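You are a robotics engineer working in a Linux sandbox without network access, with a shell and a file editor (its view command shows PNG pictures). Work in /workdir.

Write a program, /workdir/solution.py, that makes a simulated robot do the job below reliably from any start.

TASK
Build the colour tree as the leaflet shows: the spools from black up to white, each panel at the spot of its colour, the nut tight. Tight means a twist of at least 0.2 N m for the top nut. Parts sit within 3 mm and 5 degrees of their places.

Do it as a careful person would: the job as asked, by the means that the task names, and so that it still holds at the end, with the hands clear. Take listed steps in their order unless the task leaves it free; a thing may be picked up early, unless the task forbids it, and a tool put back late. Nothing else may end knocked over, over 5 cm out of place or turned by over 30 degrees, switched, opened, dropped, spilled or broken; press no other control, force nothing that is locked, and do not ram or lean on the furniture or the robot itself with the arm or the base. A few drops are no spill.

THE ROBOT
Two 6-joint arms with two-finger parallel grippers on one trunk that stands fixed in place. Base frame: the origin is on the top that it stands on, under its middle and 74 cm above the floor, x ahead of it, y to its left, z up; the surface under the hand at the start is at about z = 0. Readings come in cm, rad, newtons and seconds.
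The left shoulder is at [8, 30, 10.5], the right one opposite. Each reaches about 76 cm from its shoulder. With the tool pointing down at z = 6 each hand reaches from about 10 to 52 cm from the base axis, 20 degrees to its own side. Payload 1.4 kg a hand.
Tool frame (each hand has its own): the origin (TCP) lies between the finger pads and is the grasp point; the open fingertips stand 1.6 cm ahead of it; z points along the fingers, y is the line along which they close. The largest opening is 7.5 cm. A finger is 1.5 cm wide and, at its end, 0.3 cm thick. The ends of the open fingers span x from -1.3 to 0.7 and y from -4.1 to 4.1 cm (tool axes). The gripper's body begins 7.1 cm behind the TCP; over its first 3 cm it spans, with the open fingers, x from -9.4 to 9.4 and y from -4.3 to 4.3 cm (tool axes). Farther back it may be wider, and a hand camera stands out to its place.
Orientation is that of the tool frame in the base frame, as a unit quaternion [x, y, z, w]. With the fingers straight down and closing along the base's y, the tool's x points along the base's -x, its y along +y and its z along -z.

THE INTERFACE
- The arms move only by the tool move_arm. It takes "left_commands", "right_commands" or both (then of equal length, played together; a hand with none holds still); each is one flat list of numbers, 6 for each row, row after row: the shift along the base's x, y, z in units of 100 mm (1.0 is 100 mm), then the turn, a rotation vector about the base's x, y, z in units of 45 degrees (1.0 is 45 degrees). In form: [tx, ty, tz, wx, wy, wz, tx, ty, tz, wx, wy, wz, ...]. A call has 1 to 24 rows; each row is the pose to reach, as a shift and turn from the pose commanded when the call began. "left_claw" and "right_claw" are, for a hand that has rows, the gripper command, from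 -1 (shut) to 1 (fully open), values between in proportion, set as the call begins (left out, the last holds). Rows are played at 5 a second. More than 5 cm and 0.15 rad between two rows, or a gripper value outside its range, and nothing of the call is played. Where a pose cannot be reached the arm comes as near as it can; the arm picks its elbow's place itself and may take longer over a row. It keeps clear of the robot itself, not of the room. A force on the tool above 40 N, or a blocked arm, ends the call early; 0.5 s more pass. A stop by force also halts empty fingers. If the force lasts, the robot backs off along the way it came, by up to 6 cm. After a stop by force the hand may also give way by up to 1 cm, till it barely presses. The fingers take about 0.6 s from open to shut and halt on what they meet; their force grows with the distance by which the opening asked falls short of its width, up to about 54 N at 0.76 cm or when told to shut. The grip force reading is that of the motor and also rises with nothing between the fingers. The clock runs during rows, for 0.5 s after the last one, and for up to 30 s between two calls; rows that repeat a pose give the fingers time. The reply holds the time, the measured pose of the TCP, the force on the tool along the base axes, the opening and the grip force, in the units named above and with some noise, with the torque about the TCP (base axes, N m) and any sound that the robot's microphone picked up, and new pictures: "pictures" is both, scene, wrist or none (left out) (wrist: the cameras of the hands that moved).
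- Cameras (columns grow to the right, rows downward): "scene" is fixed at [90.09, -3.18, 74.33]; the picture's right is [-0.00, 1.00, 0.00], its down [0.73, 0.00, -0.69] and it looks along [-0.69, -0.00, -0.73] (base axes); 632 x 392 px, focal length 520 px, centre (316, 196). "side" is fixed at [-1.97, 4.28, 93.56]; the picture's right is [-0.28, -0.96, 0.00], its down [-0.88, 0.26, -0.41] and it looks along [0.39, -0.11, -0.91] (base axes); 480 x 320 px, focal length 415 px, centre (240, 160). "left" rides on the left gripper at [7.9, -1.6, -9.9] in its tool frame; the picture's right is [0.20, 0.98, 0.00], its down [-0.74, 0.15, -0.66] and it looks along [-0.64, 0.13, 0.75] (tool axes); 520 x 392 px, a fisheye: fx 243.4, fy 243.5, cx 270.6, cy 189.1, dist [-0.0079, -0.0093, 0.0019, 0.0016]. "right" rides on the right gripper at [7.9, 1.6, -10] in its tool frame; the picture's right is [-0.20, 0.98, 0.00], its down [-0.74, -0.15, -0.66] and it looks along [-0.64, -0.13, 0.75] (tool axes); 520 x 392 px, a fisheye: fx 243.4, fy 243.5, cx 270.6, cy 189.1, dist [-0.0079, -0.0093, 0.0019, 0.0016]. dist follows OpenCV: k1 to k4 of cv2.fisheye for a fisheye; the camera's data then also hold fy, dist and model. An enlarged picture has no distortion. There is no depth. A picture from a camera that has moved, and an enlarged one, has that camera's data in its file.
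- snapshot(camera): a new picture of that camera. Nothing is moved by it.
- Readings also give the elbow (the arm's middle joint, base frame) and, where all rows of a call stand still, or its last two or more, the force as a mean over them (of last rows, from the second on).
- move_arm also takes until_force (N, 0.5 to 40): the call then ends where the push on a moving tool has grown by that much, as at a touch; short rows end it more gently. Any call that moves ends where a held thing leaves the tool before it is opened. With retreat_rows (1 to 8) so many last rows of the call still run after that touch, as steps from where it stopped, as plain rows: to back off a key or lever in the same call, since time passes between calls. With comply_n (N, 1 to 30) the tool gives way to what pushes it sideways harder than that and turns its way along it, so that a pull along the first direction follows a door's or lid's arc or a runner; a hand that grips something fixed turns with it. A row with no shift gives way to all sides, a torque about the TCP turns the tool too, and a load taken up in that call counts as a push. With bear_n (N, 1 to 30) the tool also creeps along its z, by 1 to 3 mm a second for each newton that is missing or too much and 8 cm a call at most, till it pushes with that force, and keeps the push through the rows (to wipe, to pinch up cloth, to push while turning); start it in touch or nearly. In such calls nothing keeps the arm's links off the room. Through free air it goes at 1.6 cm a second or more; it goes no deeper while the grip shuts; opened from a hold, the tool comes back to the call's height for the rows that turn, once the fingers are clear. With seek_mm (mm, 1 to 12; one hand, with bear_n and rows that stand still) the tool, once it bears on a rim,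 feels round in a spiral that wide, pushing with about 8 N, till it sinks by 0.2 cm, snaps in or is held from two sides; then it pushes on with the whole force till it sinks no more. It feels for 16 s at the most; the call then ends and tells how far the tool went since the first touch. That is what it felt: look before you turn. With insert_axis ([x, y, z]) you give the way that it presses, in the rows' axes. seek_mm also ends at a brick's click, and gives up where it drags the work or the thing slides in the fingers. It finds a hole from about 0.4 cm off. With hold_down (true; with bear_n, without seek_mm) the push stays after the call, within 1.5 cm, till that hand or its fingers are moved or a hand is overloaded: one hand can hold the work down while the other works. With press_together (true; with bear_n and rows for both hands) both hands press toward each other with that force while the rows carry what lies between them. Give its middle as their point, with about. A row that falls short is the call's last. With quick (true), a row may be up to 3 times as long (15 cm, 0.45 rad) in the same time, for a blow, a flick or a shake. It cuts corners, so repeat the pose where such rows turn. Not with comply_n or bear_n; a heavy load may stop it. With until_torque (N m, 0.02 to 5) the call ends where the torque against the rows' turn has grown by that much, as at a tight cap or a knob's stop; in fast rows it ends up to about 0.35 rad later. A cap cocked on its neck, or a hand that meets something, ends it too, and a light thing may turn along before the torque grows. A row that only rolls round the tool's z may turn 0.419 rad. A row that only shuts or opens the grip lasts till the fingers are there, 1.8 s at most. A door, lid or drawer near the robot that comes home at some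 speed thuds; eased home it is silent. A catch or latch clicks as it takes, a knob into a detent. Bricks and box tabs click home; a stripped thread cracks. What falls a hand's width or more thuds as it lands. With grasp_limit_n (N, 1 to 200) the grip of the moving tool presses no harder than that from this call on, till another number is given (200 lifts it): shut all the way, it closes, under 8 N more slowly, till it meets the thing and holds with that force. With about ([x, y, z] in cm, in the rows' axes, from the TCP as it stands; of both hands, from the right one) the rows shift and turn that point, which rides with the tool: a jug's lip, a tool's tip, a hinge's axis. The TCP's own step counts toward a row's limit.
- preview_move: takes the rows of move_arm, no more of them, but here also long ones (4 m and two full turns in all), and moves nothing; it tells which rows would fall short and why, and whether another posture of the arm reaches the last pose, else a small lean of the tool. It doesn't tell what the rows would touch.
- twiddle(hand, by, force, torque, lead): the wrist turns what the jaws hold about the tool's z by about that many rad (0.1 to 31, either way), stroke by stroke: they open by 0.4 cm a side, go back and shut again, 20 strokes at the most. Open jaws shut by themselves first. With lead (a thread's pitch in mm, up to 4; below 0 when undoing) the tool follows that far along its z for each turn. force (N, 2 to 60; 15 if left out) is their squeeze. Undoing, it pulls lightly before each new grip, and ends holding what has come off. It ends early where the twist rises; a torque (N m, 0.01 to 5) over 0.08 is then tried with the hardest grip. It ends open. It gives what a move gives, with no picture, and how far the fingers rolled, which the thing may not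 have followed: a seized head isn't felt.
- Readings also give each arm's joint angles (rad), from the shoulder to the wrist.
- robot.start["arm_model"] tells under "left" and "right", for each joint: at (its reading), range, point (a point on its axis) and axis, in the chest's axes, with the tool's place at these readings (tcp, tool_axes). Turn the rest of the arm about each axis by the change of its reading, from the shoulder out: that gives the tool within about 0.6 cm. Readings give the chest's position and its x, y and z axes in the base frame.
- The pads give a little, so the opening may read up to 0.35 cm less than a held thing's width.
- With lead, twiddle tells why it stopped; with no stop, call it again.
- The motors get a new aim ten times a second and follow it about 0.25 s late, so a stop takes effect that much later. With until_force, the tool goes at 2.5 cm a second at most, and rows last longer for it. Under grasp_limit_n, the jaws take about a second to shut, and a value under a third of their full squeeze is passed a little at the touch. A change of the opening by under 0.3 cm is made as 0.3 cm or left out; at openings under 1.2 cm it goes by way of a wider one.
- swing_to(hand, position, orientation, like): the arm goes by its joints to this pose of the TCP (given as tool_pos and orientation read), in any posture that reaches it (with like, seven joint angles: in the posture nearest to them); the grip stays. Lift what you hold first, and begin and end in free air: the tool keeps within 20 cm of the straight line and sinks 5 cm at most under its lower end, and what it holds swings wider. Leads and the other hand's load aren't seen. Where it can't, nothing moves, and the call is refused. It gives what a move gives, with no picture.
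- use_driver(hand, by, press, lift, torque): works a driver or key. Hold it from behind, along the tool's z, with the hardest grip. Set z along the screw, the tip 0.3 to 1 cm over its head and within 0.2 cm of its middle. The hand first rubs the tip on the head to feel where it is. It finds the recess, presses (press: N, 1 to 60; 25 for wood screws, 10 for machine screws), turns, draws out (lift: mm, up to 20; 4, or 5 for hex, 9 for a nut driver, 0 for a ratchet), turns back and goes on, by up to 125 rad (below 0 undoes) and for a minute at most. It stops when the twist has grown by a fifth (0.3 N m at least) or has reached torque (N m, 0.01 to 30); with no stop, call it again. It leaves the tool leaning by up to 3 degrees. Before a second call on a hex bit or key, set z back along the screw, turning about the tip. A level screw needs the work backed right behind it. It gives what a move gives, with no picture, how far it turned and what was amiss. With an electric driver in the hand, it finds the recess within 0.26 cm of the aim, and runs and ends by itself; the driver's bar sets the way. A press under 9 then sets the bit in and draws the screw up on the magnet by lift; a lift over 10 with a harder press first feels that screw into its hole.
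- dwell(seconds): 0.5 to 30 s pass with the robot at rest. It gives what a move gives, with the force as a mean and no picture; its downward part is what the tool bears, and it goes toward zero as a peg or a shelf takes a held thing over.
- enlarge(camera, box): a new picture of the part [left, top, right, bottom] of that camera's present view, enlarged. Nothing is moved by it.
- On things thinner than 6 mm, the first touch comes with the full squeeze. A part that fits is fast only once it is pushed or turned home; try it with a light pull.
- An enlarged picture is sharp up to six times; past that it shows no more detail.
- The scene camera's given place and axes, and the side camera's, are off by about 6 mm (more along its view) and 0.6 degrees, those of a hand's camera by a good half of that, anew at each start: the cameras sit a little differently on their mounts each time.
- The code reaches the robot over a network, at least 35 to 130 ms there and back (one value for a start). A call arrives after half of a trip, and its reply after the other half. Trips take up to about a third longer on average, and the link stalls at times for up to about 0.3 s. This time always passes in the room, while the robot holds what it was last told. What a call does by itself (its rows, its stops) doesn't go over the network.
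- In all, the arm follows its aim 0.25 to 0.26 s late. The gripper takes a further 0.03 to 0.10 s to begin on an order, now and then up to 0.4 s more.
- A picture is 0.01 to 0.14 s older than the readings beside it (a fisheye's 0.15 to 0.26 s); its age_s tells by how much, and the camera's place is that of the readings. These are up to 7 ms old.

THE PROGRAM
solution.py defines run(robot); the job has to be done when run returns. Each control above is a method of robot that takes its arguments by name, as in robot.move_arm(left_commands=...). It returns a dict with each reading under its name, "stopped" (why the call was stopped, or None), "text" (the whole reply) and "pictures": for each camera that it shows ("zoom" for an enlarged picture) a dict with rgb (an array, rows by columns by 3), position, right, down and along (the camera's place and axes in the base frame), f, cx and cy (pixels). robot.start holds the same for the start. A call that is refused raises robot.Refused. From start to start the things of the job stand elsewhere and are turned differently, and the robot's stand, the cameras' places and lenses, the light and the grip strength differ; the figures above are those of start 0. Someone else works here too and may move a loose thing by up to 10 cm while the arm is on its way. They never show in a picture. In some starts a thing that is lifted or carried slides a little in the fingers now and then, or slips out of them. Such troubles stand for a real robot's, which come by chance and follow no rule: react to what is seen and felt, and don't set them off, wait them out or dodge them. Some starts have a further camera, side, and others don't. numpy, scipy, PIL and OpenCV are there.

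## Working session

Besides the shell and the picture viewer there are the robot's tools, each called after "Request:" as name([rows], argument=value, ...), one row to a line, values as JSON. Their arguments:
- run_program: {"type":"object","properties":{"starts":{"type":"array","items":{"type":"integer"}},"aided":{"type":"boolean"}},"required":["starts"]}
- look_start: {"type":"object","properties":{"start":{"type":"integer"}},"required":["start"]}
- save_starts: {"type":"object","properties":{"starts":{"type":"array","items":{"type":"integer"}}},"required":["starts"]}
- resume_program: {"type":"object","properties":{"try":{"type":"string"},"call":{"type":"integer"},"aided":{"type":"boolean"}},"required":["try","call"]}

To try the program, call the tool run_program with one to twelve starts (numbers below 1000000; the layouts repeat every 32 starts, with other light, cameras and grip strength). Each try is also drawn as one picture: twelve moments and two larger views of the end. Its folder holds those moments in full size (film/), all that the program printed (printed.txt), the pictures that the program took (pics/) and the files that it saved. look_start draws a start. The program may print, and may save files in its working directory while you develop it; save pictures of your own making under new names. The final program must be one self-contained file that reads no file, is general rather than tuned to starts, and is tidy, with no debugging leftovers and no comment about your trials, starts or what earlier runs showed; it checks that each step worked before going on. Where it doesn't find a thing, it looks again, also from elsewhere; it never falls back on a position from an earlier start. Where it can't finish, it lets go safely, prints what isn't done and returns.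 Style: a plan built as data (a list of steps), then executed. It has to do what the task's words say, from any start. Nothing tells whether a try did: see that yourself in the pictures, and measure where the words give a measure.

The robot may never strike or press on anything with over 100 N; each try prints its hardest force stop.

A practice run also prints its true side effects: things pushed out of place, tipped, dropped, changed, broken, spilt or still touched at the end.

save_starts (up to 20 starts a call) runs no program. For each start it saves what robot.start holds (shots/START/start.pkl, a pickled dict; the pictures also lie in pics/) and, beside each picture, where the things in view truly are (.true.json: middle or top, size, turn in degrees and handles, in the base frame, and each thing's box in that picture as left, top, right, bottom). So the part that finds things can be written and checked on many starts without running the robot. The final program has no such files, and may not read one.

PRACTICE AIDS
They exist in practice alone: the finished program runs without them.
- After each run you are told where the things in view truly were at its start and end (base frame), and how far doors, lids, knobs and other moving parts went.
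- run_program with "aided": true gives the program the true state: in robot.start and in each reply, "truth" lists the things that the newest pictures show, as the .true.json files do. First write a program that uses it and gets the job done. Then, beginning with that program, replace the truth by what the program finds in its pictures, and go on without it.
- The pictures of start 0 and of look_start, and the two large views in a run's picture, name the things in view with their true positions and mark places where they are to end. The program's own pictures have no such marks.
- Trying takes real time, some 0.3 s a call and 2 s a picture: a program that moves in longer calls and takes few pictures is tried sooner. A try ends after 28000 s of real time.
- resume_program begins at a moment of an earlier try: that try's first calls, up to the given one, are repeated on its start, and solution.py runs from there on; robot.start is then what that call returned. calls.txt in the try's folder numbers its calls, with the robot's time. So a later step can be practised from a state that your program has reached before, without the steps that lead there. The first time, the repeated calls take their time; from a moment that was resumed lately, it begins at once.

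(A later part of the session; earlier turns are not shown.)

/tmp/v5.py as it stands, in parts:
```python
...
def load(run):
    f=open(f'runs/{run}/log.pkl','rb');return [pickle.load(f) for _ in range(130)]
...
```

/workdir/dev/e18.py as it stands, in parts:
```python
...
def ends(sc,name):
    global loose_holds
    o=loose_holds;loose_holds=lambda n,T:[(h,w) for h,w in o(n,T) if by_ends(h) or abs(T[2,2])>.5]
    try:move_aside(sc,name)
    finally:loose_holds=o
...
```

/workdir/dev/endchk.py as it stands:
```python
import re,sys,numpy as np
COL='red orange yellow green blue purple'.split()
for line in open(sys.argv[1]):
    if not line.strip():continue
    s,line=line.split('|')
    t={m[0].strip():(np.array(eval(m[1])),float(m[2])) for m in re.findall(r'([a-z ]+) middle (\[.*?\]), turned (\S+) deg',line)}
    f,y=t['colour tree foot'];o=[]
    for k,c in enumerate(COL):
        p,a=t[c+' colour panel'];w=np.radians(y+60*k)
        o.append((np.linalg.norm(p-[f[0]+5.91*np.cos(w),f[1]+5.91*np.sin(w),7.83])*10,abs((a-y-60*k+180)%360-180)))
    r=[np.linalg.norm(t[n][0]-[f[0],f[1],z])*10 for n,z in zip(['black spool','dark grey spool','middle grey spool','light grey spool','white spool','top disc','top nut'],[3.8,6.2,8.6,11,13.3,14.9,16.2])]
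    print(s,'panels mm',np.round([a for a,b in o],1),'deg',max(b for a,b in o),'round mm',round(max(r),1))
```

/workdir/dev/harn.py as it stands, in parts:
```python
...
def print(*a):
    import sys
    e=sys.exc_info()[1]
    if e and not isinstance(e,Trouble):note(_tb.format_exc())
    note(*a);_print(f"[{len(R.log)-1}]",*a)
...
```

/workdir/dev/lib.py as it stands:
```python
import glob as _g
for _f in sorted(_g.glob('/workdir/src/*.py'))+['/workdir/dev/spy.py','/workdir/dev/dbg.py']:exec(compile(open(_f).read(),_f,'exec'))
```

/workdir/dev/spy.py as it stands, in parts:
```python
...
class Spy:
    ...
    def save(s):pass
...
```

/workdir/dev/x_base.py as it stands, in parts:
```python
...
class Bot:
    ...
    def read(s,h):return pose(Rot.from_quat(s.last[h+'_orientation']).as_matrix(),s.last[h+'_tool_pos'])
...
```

View /workdir/runs/049_start417/film.png

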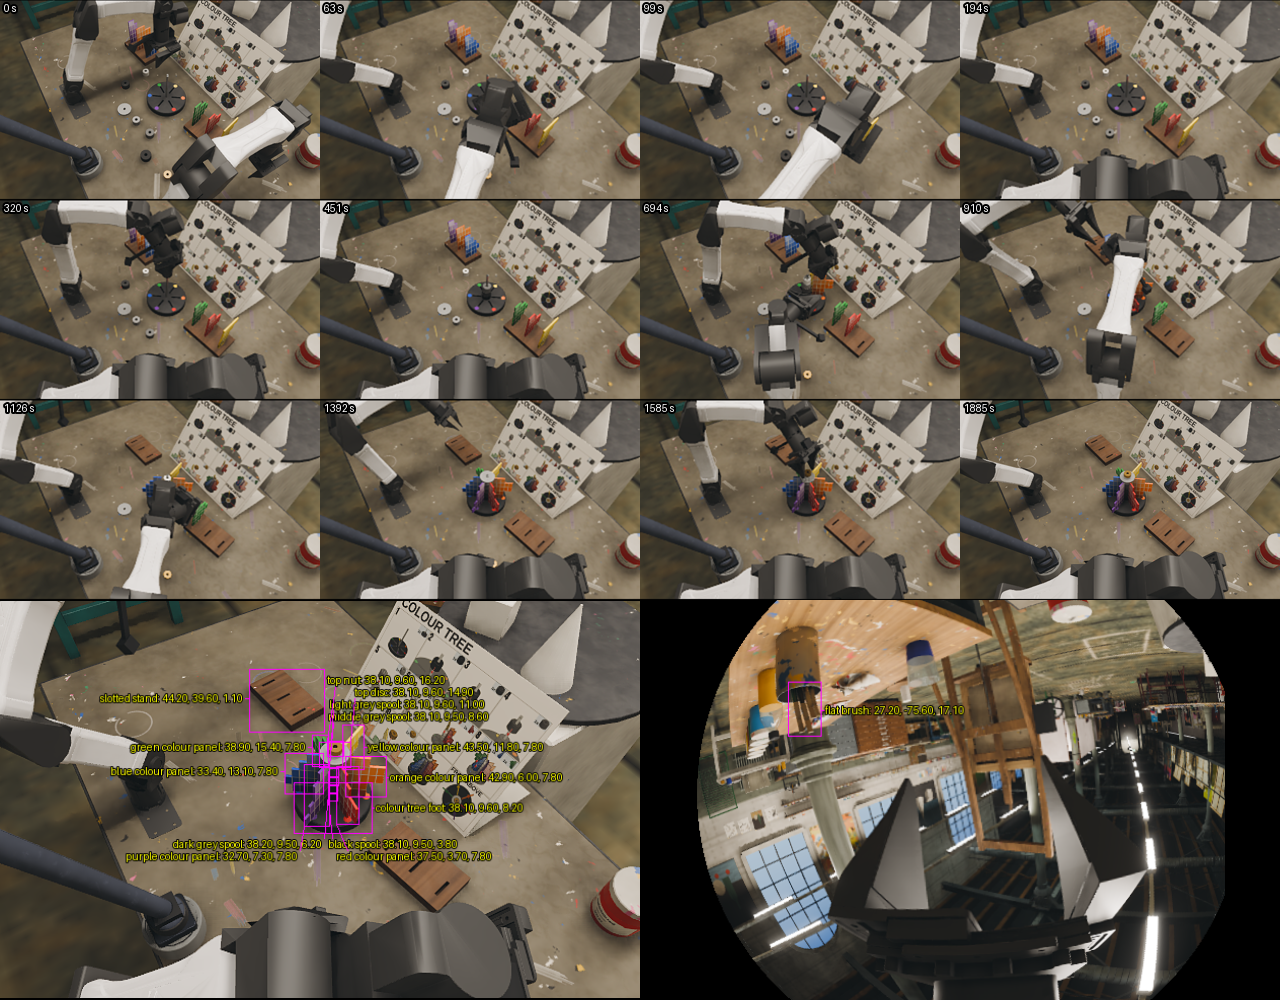

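Request:
run_program(starts=[422,423,424,425,426,427])

```text
start 422: the program ran to its end; ended at 1513 s after 1175 calls; force stops 0; side effects: none; picture: runs/050_start422/film.png
truly, at the start (base frame, cm): colour tree foot middle [20.6, -5.8, 8.2], turned 175.0 degrees; black spool middle [13.9, -18.6, 1.2], turned 44.0 degrees; dark grey spool middle [45.7, -7.9, 1.2], turned -57.0 degrees; middle grey spool middle [23.5, -31.2, 1.2], turned 22.0 degrees; light grey spool middle [35.6, -16.1, 1.2], turned -100.0 degrees; white spool middle [20.9, 8.8, 1.2], turned -25.0 degrees; red colour panel middle [43.6, -36.5, 7.3], turned 0.0 degrees; orange colour panel middle [42.6, 21.4, 7.4], turned 13.0 degrees; yellow colour panel middle [43.6, -43.1, 7.4], turned 0.0 degrees; green colour panel middle [43.6, -30.4, 7.4], turned 0.0 degrees; blue colour panel middle [44.0, 15.4, 7.4], turned 13.0 degrees; purple colour panel middle [41.3, 27.5, 7.4], turned 13.0 degrees; top disc middle [5.5, 12.8, 0.4], turned 105.0 degrees; top nut middle [19.5, -49.2, 0.9], turned -46.0 degrees; slotted stand middle [42.3, -36.9, 1.1], turned 0.0 degrees; slotted stand middle [41.5, 20.9, 1.1], turned 13.0 degrees
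truly, at the end (base frame, cm): colour tree foot middle [20.6, -5.8, 8.2], turned 175.0 degrees; black spool middle [20.6, -5.8, 3.8], turned 32.0 degrees; dark grey spool middle [20.6, -5.8, 6.2], turned 28.0 degrees; middle grey spool middle [20.6, -5.8, 8.6], turned 145.0 degrees; light grey spool middle [20.6, -5.9, 11.0], turned -98.0 degrees; white spool middle [20.6, -5.7, 13.3], turned -11.0 degrees; red colour panel middle [14.7, -5.2, 7.8], turned 175.0 degrees; orange colour panel middle [17.2, -10.6, 7.8], turned -125.0 degrees; yellow colour panel middle [23.0, -11.2, 7.8], turned -65.0 degrees; green colour panel middle [26.5, -6.3, 7.8], turned -5.0 degrees; blue colour panel middle [24.0, -1.0, 7.8], turned 55.0 degrees; purple colour panel middle [18.2, -0.5, 7.8], turned 115.0 degrees; top disc middle [20.6, -5.8, 14.9], turned 28.0 degrees; top nut middle [20.6, -5.8, 16.2], turned 43.0 degrees; slotted stand middle [42.4, -36.9, 1.1], turned 0.0 degrees
The colour tree is built.

start 423: the program ran to its end; ended at 1545 s after 1295 calls; force stops 0; side effects: none; picture: runs/050_start423/film.png
truly, at the start (base frame, cm): colour tree foot middle [39.3, 13.4, 8.2], turned 31.0 degrees; black spool middle [30.8, -12.1, 1.2], turned 24.0 degrees; dark grey spool middle [22.3, 17.3, 1.2], turned 172.0 degrees; middle grey spool middle [18.9, -18.9, 1.2], turned 107.0 degrees; light grey spool middle [21.2, -3.5, 1.2], turned -32.0 degrees; white spool middle [25.5, 38.6, 1.2], turned -114.0 degrees; red colour panel middle [45.4, -10.4, 7.4], turned 22.0 degrees; orange colour panel middle [43.5, 40.5, 7.4], turned 9.0 degrees; yellow colour panel middle [47.7, -16.1, 7.4], turned 22.0 degrees; green colour panel middle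 [43.0, -4.6, 7.4], turned 22.0 degrees; blue colour panel middle [44.5, 34.4, 7.4], turned 9.0 degrees; purple colour panel middle [42.5, 46.6, 7.4], turned 9.0 degrees; top disc middle [22.6, 9.4, 0.4], turned -111.0 degrees; top nut middle [34.8, -31.0, 0.9], turned 0.0 degrees; slotted stand middle [42.3, 40.1, 1.1], turned 9.0 degrees; slotted stand middle [44.3, -11.1, 1.1], turned 22.0 degrees
truly, at the end (base frame, cm): colour tree foot middle [39.3, 13.4, 8.2], turned 31.0 degrees; black spool middle [39.3, 13.5, 3.8], turned 57.0 degrees; dark grey spool middle [39.3, 13.4, 6.2], turned -106.0 degrees; middle grey spool middle [39.3, 13.5, 8.6], turned 136.0 degrees; light grey spool middle [39.3, 13.5, 11.0], turned 50.0 degrees; white spool middle [39.3, 13.5, 13.3], turned 122.0 degrees; red colour panel middle [44.3, 16.5, 7.8], turned 31.0 degrees; orange colour panel middle [39.2, 19.3, 7.8], turned 91.0 degrees; yellow colour panel middle [34.2, 16.3, 7.8], turned 151.0 degrees; green colour panel middle [34.3, 10.4, 7.8], turned -149.0 degrees; blue colour panel middle [39.5, 7.6, 7.8], turned -89.0 degrees; purple colour panel middle [44.5, 10.6, 7.8], turned -29.0 degrees; top disc middle [39.3, 13.5, 14.9], turned -139.0 degrees; top nut middle [39.3, 13.4, 16.2], turned 62.0 degrees; slotted stand middle [42.5, 40.2, 1.1], turned 10.0 degrees; flat brush middle [27.2, -75.6, 17.1], turned 97.0 degrees
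The colour tree is built.

start 424: the program ran to its end; ended at 1980 s after 1623 calls; force stops 0; side effects: none; picture: runs/050_start424/film.png
truly, at the start (base frame, cm): colour tree foot middle [36.7, -28.3, 8.2], turned -16.0 degrees; black spool middle [14.6, -37.7, 1.2], turned -70.0 degrees; dark grey spool middle [15.8, -20.6, 1.2], turned 68.0 degrees; middle grey spool middle [17.3, -48.2, 1.2], turned 26.0 degrees; light grey spool middle [25.0, -47.3, 1.2], turned -30.0 degrees; white spool middle [9.8, -16.9, 1.2], turned 2.0 degrees; red colour panel middle [41.5, -57.1, 7.4], turned 52.0 degrees; orange colour panel middle [36.9, -4.9, 7.4], turned -38.0 degrees; yellow colour panel middle [46.4, -60.9, 7.4], turned 52.0 degrees; green colour panel middle [36.7, -53.2, 7.4], turned 52.0 degrees; blue colour panel middle [33.0, -9.7, 7.4], turned -38.0 degrees; purple colour panel middle [40.7, 0.0, 7.4], turned -38.0 degrees; top disc middle [15.9, -3.2, 0.4], turned -115.0 degrees; top nut middle [17.5, -57.3, 0.9], turned -43.0 degrees; slotted stand middle [41.0, -58.2, 1.1], turned 52.0 degrees; slotted stand middle [35.7, -4.3, 1.1], turned -38.0 degrees
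truly, at the end (base frame, cm): colour tree foot middle [36.7, -28.3, 8.2], turned -16.0 degrees; black spool middle [36.8, -28.3, 3.8], turned 5.0 degrees; dark grey spool middle [36.8, -28.3, 6.2], turned -49.0 degrees; middle grey spool middle [36.8, -28.3, 8.6], turned 3.0 degrees; light grey spool middle [36.8, -28.3, 11.0], turned -63.0 degrees; white spool middle [36.8, -28.3, 13.3], turned 117.0 degrees; red colour panel middle [42.4, -30.0, 7.8], turned -17.0 degrees; orange colour panel middle [41.0, -24.3, 7.8], turned 43.0 degrees; yellow colour panel middle [35.3, -22.6, 7.8], turned 104.0 degrees; green colour panel middle [31.1, -26.6, 7.8], turned 163.0 degrees; blue colour panel middle [32.5, -32.4, 7.8], turned -136.0 degrees; purple colour panel middle [38.1, -34.0, 7.8], turned -76.0 degrees; top disc middle [36.7, -28.4, 14.9], turned 90.0 degrees; top nut middle [36.7, -28.3, 16.2], turned -14.0 degrees; slotted stand middle [41.2, -58.4, 1.1], turned 52.0 degrees
Trouble with "put the light grey spool on the rod": the right arm was stopped in row 7 (right hand): the held thing left the tool; the commanded pose is now the measured one
The colour tree is built.

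start 425: the program ran to its end; ended at 1400 s after 1194 calls; force stops 0; side effects: none; picture: runs/050_start425/film.png
truly, at the start (base frame, cm): colour tree foot middle [34.0, 6.9, 8.2], turned 87.0 degrees; black spool middle [28.4, -8.4, 1.2], turned -79.0 degrees; dark grey spool middle [14.7, 5.0, 1.2], turned -141.0 degrees; middle grey spool middle [24.0, -20.9, 1.2], turned 13.0 degrees; light grey spool middle [20.9, -2.5, 1.2], turned 144.0 degrees; white spool middle [21.0, 7.1, 1.2], turned -41.0 degrees; red colour panel middle [44.4, -16.7, 7.4], turned 28.0 degrees; orange colour panel middle [44.8, 26.8, 7.4], turned -24.0 degrees; yellow colour panel middle [47.3, -22.2, 7.4], turned 28.0 degrees; green colour panel middle [41.5, -11.2, 7.4], turned 28.0 degrees; blue colour panel middle [42.4, 21.1, 7.4], turned -24.0 degrees; purple colour panel middle [47.4, 32.6, 7.3], turned -24.0 degrees; top disc middle [38.0, 45.1, 0.4], turned 51.0 degrees; top nut middle [16.0, -22.4, 0.9], turned 123.0 degrees; slotted stand middle [43.6, 27.1, 1.1], turned -24.0 degrees; slotted stand middle [43.4, -17.5, 1.1], turned 28.0 degrees
truly, at the end (base frame, cm): colour tree foot middle [34.0, 6.9, 8.2], turned 87.0 degrees; black spool middle [33.9, 6.9, 3.8], turned -136.0 degrees; dark grey spool middle [33.9, 6.9, 6.2], turned -43.0 degrees; middle grey spool middle [33.9, 7.0, 8.6], turned 7.0 degrees; light grey spool middle [33.9, 6.9, 11.0], turned 127.0 degrees; white spool middle [34.0, 6.9, 13.3], turned -72.0 degrees; red colour panel middle [34.2, 12.8, 7.8], turned 87.0 degrees; orange colour panel middle [29.1, 10.2, 7.8], turned 147.0 degrees; yellow colour panel middle [28.8, 4.2, 7.8], turned -152.0 degrees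; green colour panel middle [33.7, 1.0, 7.8], turned -93.0 degrees; blue colour panel middle [38.9, 3.7, 7.8], turned -33.0 degrees; purple colour panel middle [39.2, 9.6, 7.8], turned 28.0 degrees; top disc middle [34.0, 7.0, 14.9], turned -48.0 degrees; top nut middle [34.0, 6.9, 16.2], turned -125.0 degrees; slotted stand middle [43.9, 27.1, 1.1], turned -24.0 degrees
The colour tree is built.

start 426: the program ran to its end; ended at 1754 s after 1439 calls; force stops 0; side effects: none; picture: runs/050_start426/film.png
truly, at the start (base frame, cm): colour tree foot middle [38.7, -7.1, 8.2], turned 8.0 degrees; black spool middle [15.5, -6.9, 1.2], turned -50.0 degrees; dark grey spool middle [23.5, -6.4, 1.2], turned -71.0 degrees; middle grey spool middle [26.5, -24.8, 1.2], turned -22.0 degrees; light grey spool middle [11.0, -15.6, 1.2], turned -110.0 degrees; white spool middle [17.3, 5.3, 1.2], turned -174.0 degrees; red colour panel middle [38.8, -30.6, 7.3], turned 8.0 degrees; orange colour panel middle [37.0, 22.2, 7.4], turned -21.0 degrees; yellow colour panel middle [39.7, -37.0, 7.4], turned 8.0 degrees; green colour panel middle [37.9, -24.7, 7.4], turned 8.0 degrees; blue colour panel middle [34.8, 16.4, 7.4], turned -21.0 degrees; purple colour panel middle [39.2, 28.0, 7.4], turned -21.0 degrees; top disc middle [15.4, 20.9, 0.4], turned -81.0 degrees; top nut middle [24.1, -32.9, 0.9], turned 156.0 degrees; slotted stand middle [37.6, -31.2, 1.1], turned 8.0 degrees; slotted stand middle [35.7, 22.4, 1.1], turned -21.0 degrees
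truly, at the end (base frame, cm): colour tree foot middle [38.7, -7.1, 8.2], turned 8.0 degrees; black spool middle [38.6, -7.1, 3.8], turned -47.0 degrees; dark grey spool middle [38.7, -7.0, 6.2], turned -6.0 degrees; middle grey spool middle [38.6, -7.1, 8.6], turned 24.0 degrees; light grey spool middle [38.7, -7.0, 11.0], turned -53.0 degrees; white spool middle [38.7, -7.1, 13.3], turned 136.0 degrees; red colour panel middle [44.6, -6.2, 7.8], turned 8.0 degrees; orange colour panel middle [40.8, -1.6, 7.8], turned 69.0 degrees; yellow colour panel middle [35.0, -2.5, 7.8], turned 128.0 degrees; green colour panel middle [32.9, -7.9, 7.8], turned -172.0 degrees; blue colour panel middle [36.5, -12.5, 7.8], turned -112.0 degrees; purple colour panel middle [42.4, -11.7, 7.8], turned -51.0 degrees; top disc middle [38.7, -7.1, 14.9], turned -126.0 degrees; top nut middle [38.7, -7.1, 16.2], turned -54.0 degrees; slotted stand middle [37.8, -31.2, 1.1], turned 8.0 degrees; slotted stand middle [36.0, 22.3, 1.1], turned -21.0 degrees
Trouble with "put the dark grey spool on the rod": it is not where it was
The colour tree is built.

start 427: the program ran to its end; ended at 1788 s after 1393 calls; force stops 0; side effects: none; picture: runs/050_start427/film.png
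truly, at the start (base frame, cm): colour tree foot middle [31.4, 11.7, 8.2], turned -91.0 degrees; black spool middle [22.3, -0.4, 1.2], turned -93.0 degrees; dark grey spool middle [28.3, 24.1, 1.2], turned 19.0 degrees; middle grey spool middle [16.4, -8.8, 1.2], turned -150.0 degrees; light grey spool middle [44.2, 14.0, 1.2], turned 156.0 degrees; white spool middle [15.3, 26.9, 1.2], turned 31.0 degrees; red colour panel middle [44.0, -12.2, 7.4], turned 23.0 degrees; orange colour panel middle [44.5, 31.3, 7.4], turned -34.0 degrees; yellow colour panel middle [46.4, -17.9, 7.4], turned 23.0 degrees; green colour panel middle [41.6, -6.5, 7.4], turned 23.0 degrees; blue colour panel middle [41.0, 26.1, 7.4], turned -34.0 degrees; purple colour panel middle [48.0, 36.4, 7.4], turned -34.0 degrees; top disc middle [19.0, 45.1, 0.4], turned 22.0 degrees; top nut middle [6.5, -11.6, 0.9], turned 10.0 degrees; slotted stand middle [42.9, -12.9, 1.1], turned 23.0 degrees; paint pot middle [68.0, -38.0, 5.0], turned -108.0 degrees
truly, at the end (base frame, cm): colour tree foot middle [31.4, 11.7, 8.2], turned -91.0 degrees; black spool middle [31.5, 11.7, 3.8], turned -74.0 degrees; dark grey spool middle [31.4, 11.7, 6.2], turned 47.0 degrees; middle grey spool middle [31.4, 11.7, 8.6], turned -91.0 degrees; light grey spool middle [31.4, 11.7, 11.0], turned 145.0 degrees; white spool middle [31.5, 11.7, 13.3], turned 92.0 degrees; red colour panel middle [31.3, 5.9, 7.8], turned -91.0 degrees; orange colour panel middle [36.5, 8.6, 7.8], turned -32.0 degrees; yellow colour panel middle [36.6, 14.7, 7.8], turned 29.0 degrees; green colour panel middle [31.6, 17.6, 7.8], turned 89.0 degrees; blue colour panel middle [26.4, 14.9, 7.8], turned 149.0 degrees; purple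 colour panel middle [26.2, 8.9, 7.8], turned -151.0 degrees; top disc middle [31.5, 11.7, 14.9], turned -13.0 degrees; top nut middle [31.4, 11.7, 16.2], turned 147.0 degrees; slotted stand middle [43.6, 31.9, 1.1], turned -35.0 degrees; flat brush middle [27.2, -75.6, 17.1], turned 97.0 degrees
Trouble with "put the black spool on the rod": it is not where it was
Trouble with "put the disc on the rod": the left arm was stopped in row 8 (left hand): the held thing left the tool; the commanded pose is now the measured one
The colour tree is built.
```

```bash
cd /workdir && md5sum solution.py runs/050_start422/solution.py runs/049_start416/solution.py && cat > /tmp/e050.txt <<'EOF'
422|colour tree foot middle [20.6, -5.8, 8.2], turned 175.0 degrees; black spool middle [20.6, -5.8, 3.8], turned 32.0 degrees; dark grey spool middle [20.6, -5.8, 6.2], turned 28.0 degrees; middle grey spool middle [20.6, -5.8, 8.6], turned 145.0 degrees; light grey spool middle [20.6, -5.9, 11.0], turned -98.0 degrees; white spool middle [20.6, -5.7, 13.3], turned -11.0 degrees; red colour panel middle [14.7, -5.2, 7.8], turned 175.0 degrees; orange colour panel middle [17.2, -10.6, 7.8], turned -125.0 degrees; yellow colour panel middle [23.0, -11.2, 7.8], turned -65.0 degrees; green colour panel middle [26.5, -6.3, 7.8], turned -5.0 degrees; blue colour panel middle [24.0, -1.0, 7.8], turned 55.0 degrees; purple colour panel middle [18.2, -0.5, 7.8], turned 115.0 degrees; top disc middle [20.6, -5.8, 14.9], turned 28.0 degrees; top nut middle [20.6, -5.8, 16.2], turned 43.0 degrees
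423|colour tree foot middle [39.3, 13.4, 8.2], turned 31.0 degrees; black spool middle [39.3, 13.5, 3.8], turned 57.0 degrees; dark grey spool middle [39.3, 13.4, 6.2], turned -106.0 degrees; middle grey spool middle [39.3, 13.5, 8.6], turned 136.0 degrees; light grey spool middle [39.3, 13.5, 11.0], turned 50.0 degrees; white spool middle [39.3, 13.5, 13.3], turned 122.0 degrees; red colour panel middle [44.3, 16.5, 7.8], turned 31.0 degrees; orange colour panel middle [39.2, 19.3, 7.8], turned 91.0 degrees; yellow colour panel middle [34.2, 16.3, 7.8], turned 151.0 degrees; green colour panel middle [34.3, 10.4, 7.8], turned -149.0 degrees; blue colour panel middle [39.5, 7.6, 7.8], turned -89.0 degrees; purple colour panel middle [44.5, 10.6, 7.8], turned -29.0 degrees; top disc middle [39.3, 13.5, 14.9], turned -139.0 degrees; top nut middle [39.3, 13.4, 16.2], turned 62.0 degrees
424|colour tree foot middle [36.7, -28.3, 8.2], turned -16.0 degrees; black spool middle [36.8, -28.3, 3.8], turned 5.0 degrees; dark grey spool middle [36.8, -28.3, 6.2], turned -49.0 degrees; middle grey spool middle [36.8, -28.3, 8.6], turned 3.0 degrees; light grey spool middle [36.8, -28.3, 11.0], turned -63.0 degrees; white spool middle [36.8, -28.3, 13.3], turned 117.0 degrees; red colour panel middle [42.4, -30.0, 7.8], turned -17.0 degrees; orange colour panel middle [41.0, -24.3, 7.8], turned 43.0 degrees; yellow colour panel middle [35.3, -22.6, 7.8], turned 104.0 degrees; green colour panel middle [31.1, -26.6, 7.8], turned 163.0 degrees; blue colour panel middle [32.5, -32.4, 7.8], turned -136.0 degrees; purple colour panel middle [38.1, -34.0, 7.8], turned -76.0 degrees; top disc middle [36.7, -28.4, 14.9], turned 90.0 degrees; top nut middle [36.7, -28.3, 16.2], turned -14.0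 degrees
425|colour tree foot middle [34.0, 6.9, 8.2], turned 87.0 degrees; black spool middle [33.9, 6.9, 3.8], turned -136.0 degrees; dark grey spool middle [33.9, 6.9, 6.2], turned -43.0 degrees; middle grey spool middle [33.9, 7.0, 8.6], turned 7.0 degrees; light grey spool middle [33.9, 6.9, 11.0], turned 127.0 degrees; white spool middle [34.0, 6.9, 13.3], turned -72.0 degrees; red colour panel middle [34.2, 12.8, 7.8], turned 87.0 degrees; orange colour panel middle [29.1, 10.2, 7.8], turned 147.0 degrees; yellow colour panel middle [28.8, 4.2, 7.8], turned -152.0 degrees; green colour panel middle [33.7, 1.0, 7.8], turned -93.0 degrees; blue colour panel middle [38.9, 3.7, 7.8], turned -33.0 degrees; purple colour panel middle [39.2, 9.6, 7.8], turned 28.0 degrees; top disc middle [34.0, 7.0, 14.9], turned -48.0 degrees; top nut middle [34.0, 6.9, 16.2], turned -125.0 degrees
426|colour tree foot middle [38.7, -7.1, 8.2], turned 8.0 degrees; black spool middle [38.6, -7.1, 3.8], turned -47.0 degrees; dark grey spool middle [38.7, -7.0, 6.2], turned -6.0 degrees; middle grey spool middle [38.6, -7.1, 8.6], turned 24.0 degrees; light grey spool middle [38.7, -7.0, 11.0], turned -53.0 degrees; white spool middle [38.7, -7.1, 13.3], turned 136.0 degrees; red colour panel middle [44.6, -6.2, 7.8], turned 8.0 degrees; orange colour panel middle [40.8, -1.6, 7.8], turned 69.0 degrees; yellow colour panel middle [35.0, -2.5, 7.8], turned 128.0 degrees; green colour panel middle [32.9, -7.9, 7.8], turned -172.0 degrees; blue colour panel middle [36.5, -12.5, 7.8], turned -112.0 degrees; purple colour panel middle [42.4, -11.7, 7.8], turned -51.0 degrees; top disc middle [38.7, -7.1, 14.9], turned -126.0 degrees; top nut middle [38.7, -7.1, 16.2], turned -54.0 degrees
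427|colour tree foot middle [31.4, 11.7, 8.2], turned -91.0 degrees; black spool middle [31.5, 11.7, 3.8], turned -74.0 degrees; dark grey spool middle [31.4, 11.7, 6.2], turned 47.0 degrees; middle grey spool middle [31.4, 11.7, 8.6], turned -91.0 degrees; light grey spool middle [31.4, 11.7, 11.0], turned 145.0 degrees; white spool middle [31.5, 11.7, 13.3], turned 92.0 degrees; red colour panel middle [31.3, 5.9, 7.8], turned -91.0 degrees; orange colour panel middle [36.5, 8.6, 7.8], turned -32.0 degrees; yellow colour panel middle [36.6, 14.7, 7.8], turned 29.0 degrees; green colour panel middle [31.6, 17.6, 7.8], turned 89.0 degrees; blue colour panel middle [26.4, 14.9, 7.8], turned 149.0 degrees; purple colour panel middle [26.2, 8.9, 7.8], turned -151.0 degrees; top disc middle [31.5, 11.7, 14.9], turned -13.0 degrees; top nut middle [31.4, 11.7, 16.2], turned 147.0 degrees
EOF
python3 dev/endchk.py /tmp/e050.txt
cat > /tmp/tq.py <<'EOF'
exec(open('/workdir/dev/lib.py').read())
for run in ('048_start346','048_start314'):
    for i,(n,k,r) in enumerate(load(run)):
        if n=='move_arm' and 'until_torque' in k and isinstance(r,dict) and r['stopped']:
            s='left' if 'left_commands' in k else 'right';print(run,i,r['stopped'][:120],r[s+'_torque'])
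EOF
OMP_NUM_THREADS=1 python3 /tmp/tq.py
python3 - <<'EOF'
from PIL import Image
import glob
fs=sorted(glob.glob('/workdir/runs/049_start*/film.png')+glob.glob('/workdir/runs/050_start*/film.png'))
M=Image.new('RGB',(4*400,3*250))
for k,f in enumerate(fs):
    im=Image.open(f);w,h=im.size;M.paste(im.crop((w*3//4,h*2//5,w,h*3//5)).resize((400,250),Image.LANCZOS),(k%4*400,k//4*250))
M.save('/tmp/ends.png')
EOF
```

```text
c11ce7b803730cf77a44076a6c9f0a49  solution.py
c11ce7b803730cf77a44076a6c9f0a49  runs/050_start422/solution.py
c11ce7b803730cf77a44076a6c9f0a49  runs/049_start416/solution.py
422 panels mm [0.9 0.5 1.1 0.4 0.5 1.2] deg 0.0 round mm 1.0
423 panels mm [0.9 0.3 0.8 0.8 1.5 0.8] deg 0.0 round mm 1.0
424 panels mm [0.8 1.2 0.5 1.1 0.6 0.5] deg 1.0 round mm 1.0
425 panels mm [1.1 1.  0.7 0.3 0.7 0.7] deg 1.0 round mm 1.4
426 panels mm [1.  1.2 0.9 0.6 0.9 0.9] deg 1.0 round mm 1.0
427 panels mm [1.1 0.7 1.4 1.  1.7 0.8] deg 1.0 round mm 1.0
048_start346 1316 stopped in row 15 (left hand): the torque grew by the amount asked; the commanded pose is now the measured one [0.05, 0.07, -0.37]
048_start346 1325 stopped in row 3 (left hand): the torque grew by the amount asked; the commanded pose is now the measured one [0.05, -0.05, -0.2]
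048_start314 1363 stopped in row 12 (left hand): the torque grew by the amount asked; the commanded pose is now the measured one [-0.01, -0.14, -0.19]
048_start314 1370 stopped in row 7 (left hand): the torque grew by the amount asked; the commanded pose is now the measured one [0.03, 0.0, -0.44]
```

View /tmp/ends.png

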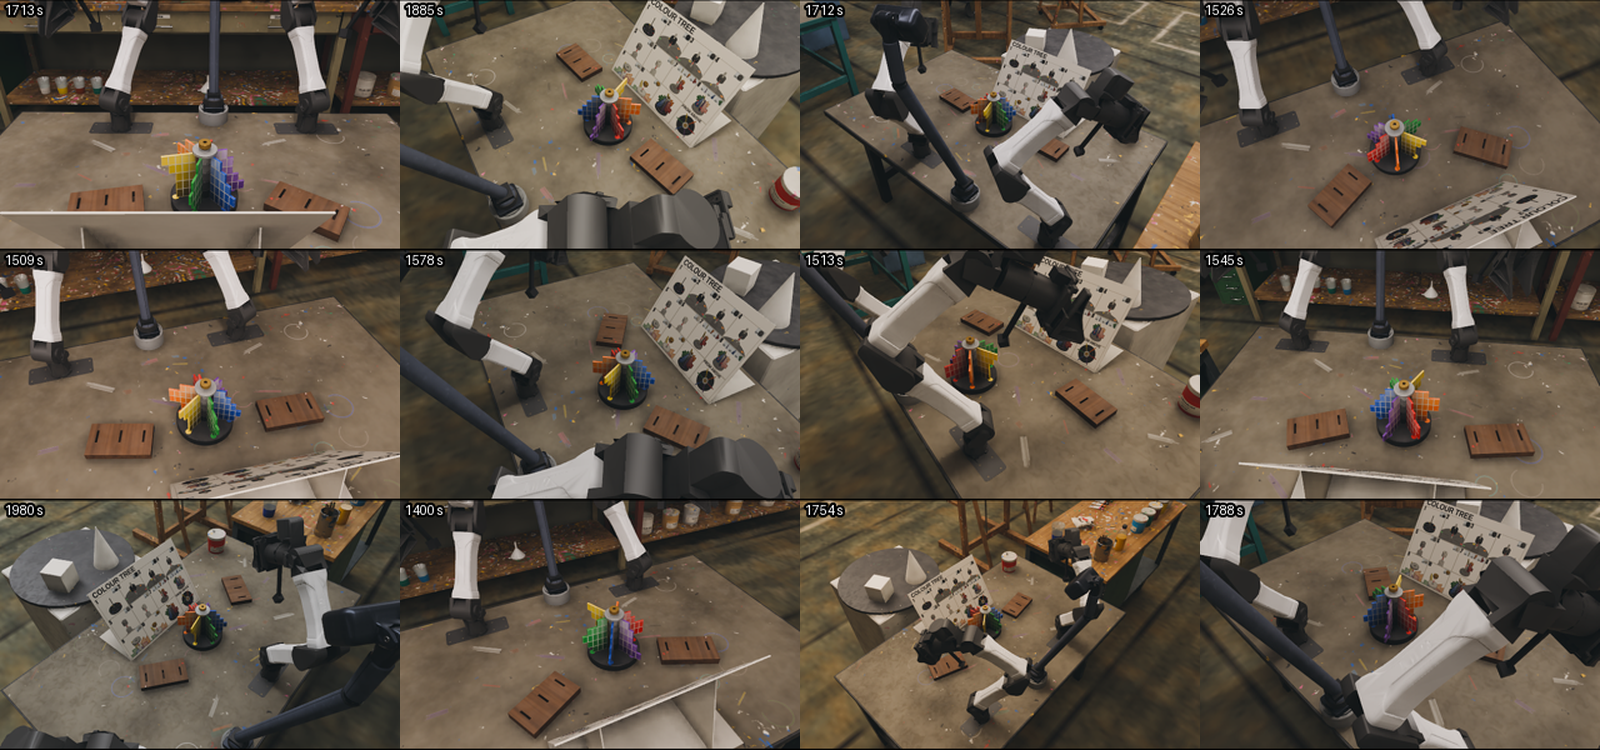

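```bash
cd /workdir; for d in runs/*; do if [ -f $d/solution.py ] && ! grep -q "class Spy" $d/solution.py; then echo "$d $(md5sum < $d/solution.py | cut -c1-6) $(tail -1 $d/printed.txt | cut -c1-90)"; fi; done; cmp solution.py dev/solution_049.py && echo same; grep -c -E "open\(|truth|pickle" solution.py
```

```text
runs/002_start0 d67ec9 4.36 times; it has an f, cx and cy of its own
runs/003_start0 4c1815 2 -1 [31.84, -10.13, 19.97] (array([-0.16, -0.13, -0.03]), array([-0.4,  0.6, -0.5])) [0.4
runs/004_start0 3cb75d {'name': 'green colour panel', 'centre': [30.7, -2.4, 25.9], 'size': [7.5, 0.5, 13.5], 'ya
runs/005_start0 5b6584 {'name': 'colour tree foot', 'centre': [40.1, -3.6, 8.2], 'size': [16.0, 16.0, 16.3], 'yaw
runs/006_start3 d84710 
runs/006_start9 d84710 
runs/007_start0 c204cb 3 -1 46.7 [ 0.05 -0.03 -0.03 -0.49 -0.   -0.07] [-0.03 -0.08  0.06 -0.52 -0.07 -0.04] [-0.
runs/043_start16 4587a5 The colour tree is built.
runs/043_start18 4587a5 The colour tree is built.
runs/043_start19 4587a5 The colour tree is built.
runs/043_start20 4587a5 The colour tree is built.
runs/043_start21 4587a5 The colour tree is built.
runs/043_start22 4587a5 The colour tree is built.
runs/043_start23 4587a5 The colour tree is built.
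runs/044_start24 4587a5 The colour tree is built.
runs/044_start25 4587a5 The colour tree is built.
runs/044_start26 4587a5 Not done: put the blue panel in its slot; put the green panel in its slot; put the disc on
runs/044_start27 4587a5 The colour tree is built.
runs/044_start28 4587a5 The colour tree is built.
runs/044_start29 4587a5 The colour tree is built.
runs/044_start30 4587a5 The colour tree is built.
runs/044_start31 4587a5 The colour tree is built.
runs/049_start416 c11ce7 The colour tree is built.
runs/049_start417 c11ce7 The colour tree is built.
runs/049_start418 c11ce7 The colour tree is built.
runs/049_start419 c11ce7 The colour tree is built.
runs/049_start420 c11ce7 The colour tree is built.
runs/049_start421 c11ce7 The colour tree is built.
runs/050_start422 c11ce7 The colour tree is built.
runs/050_start423 c11ce7 The colour tree is built.
runs/050_start424 c11ce7 The colour tree is built.
runs/050_start425 c11ce7 The colour tree is built.
runs/050_start426 c11ce7 The colour tree is built.
runs/050_start427 c11ce7 The colour tree is built.
same
0
```

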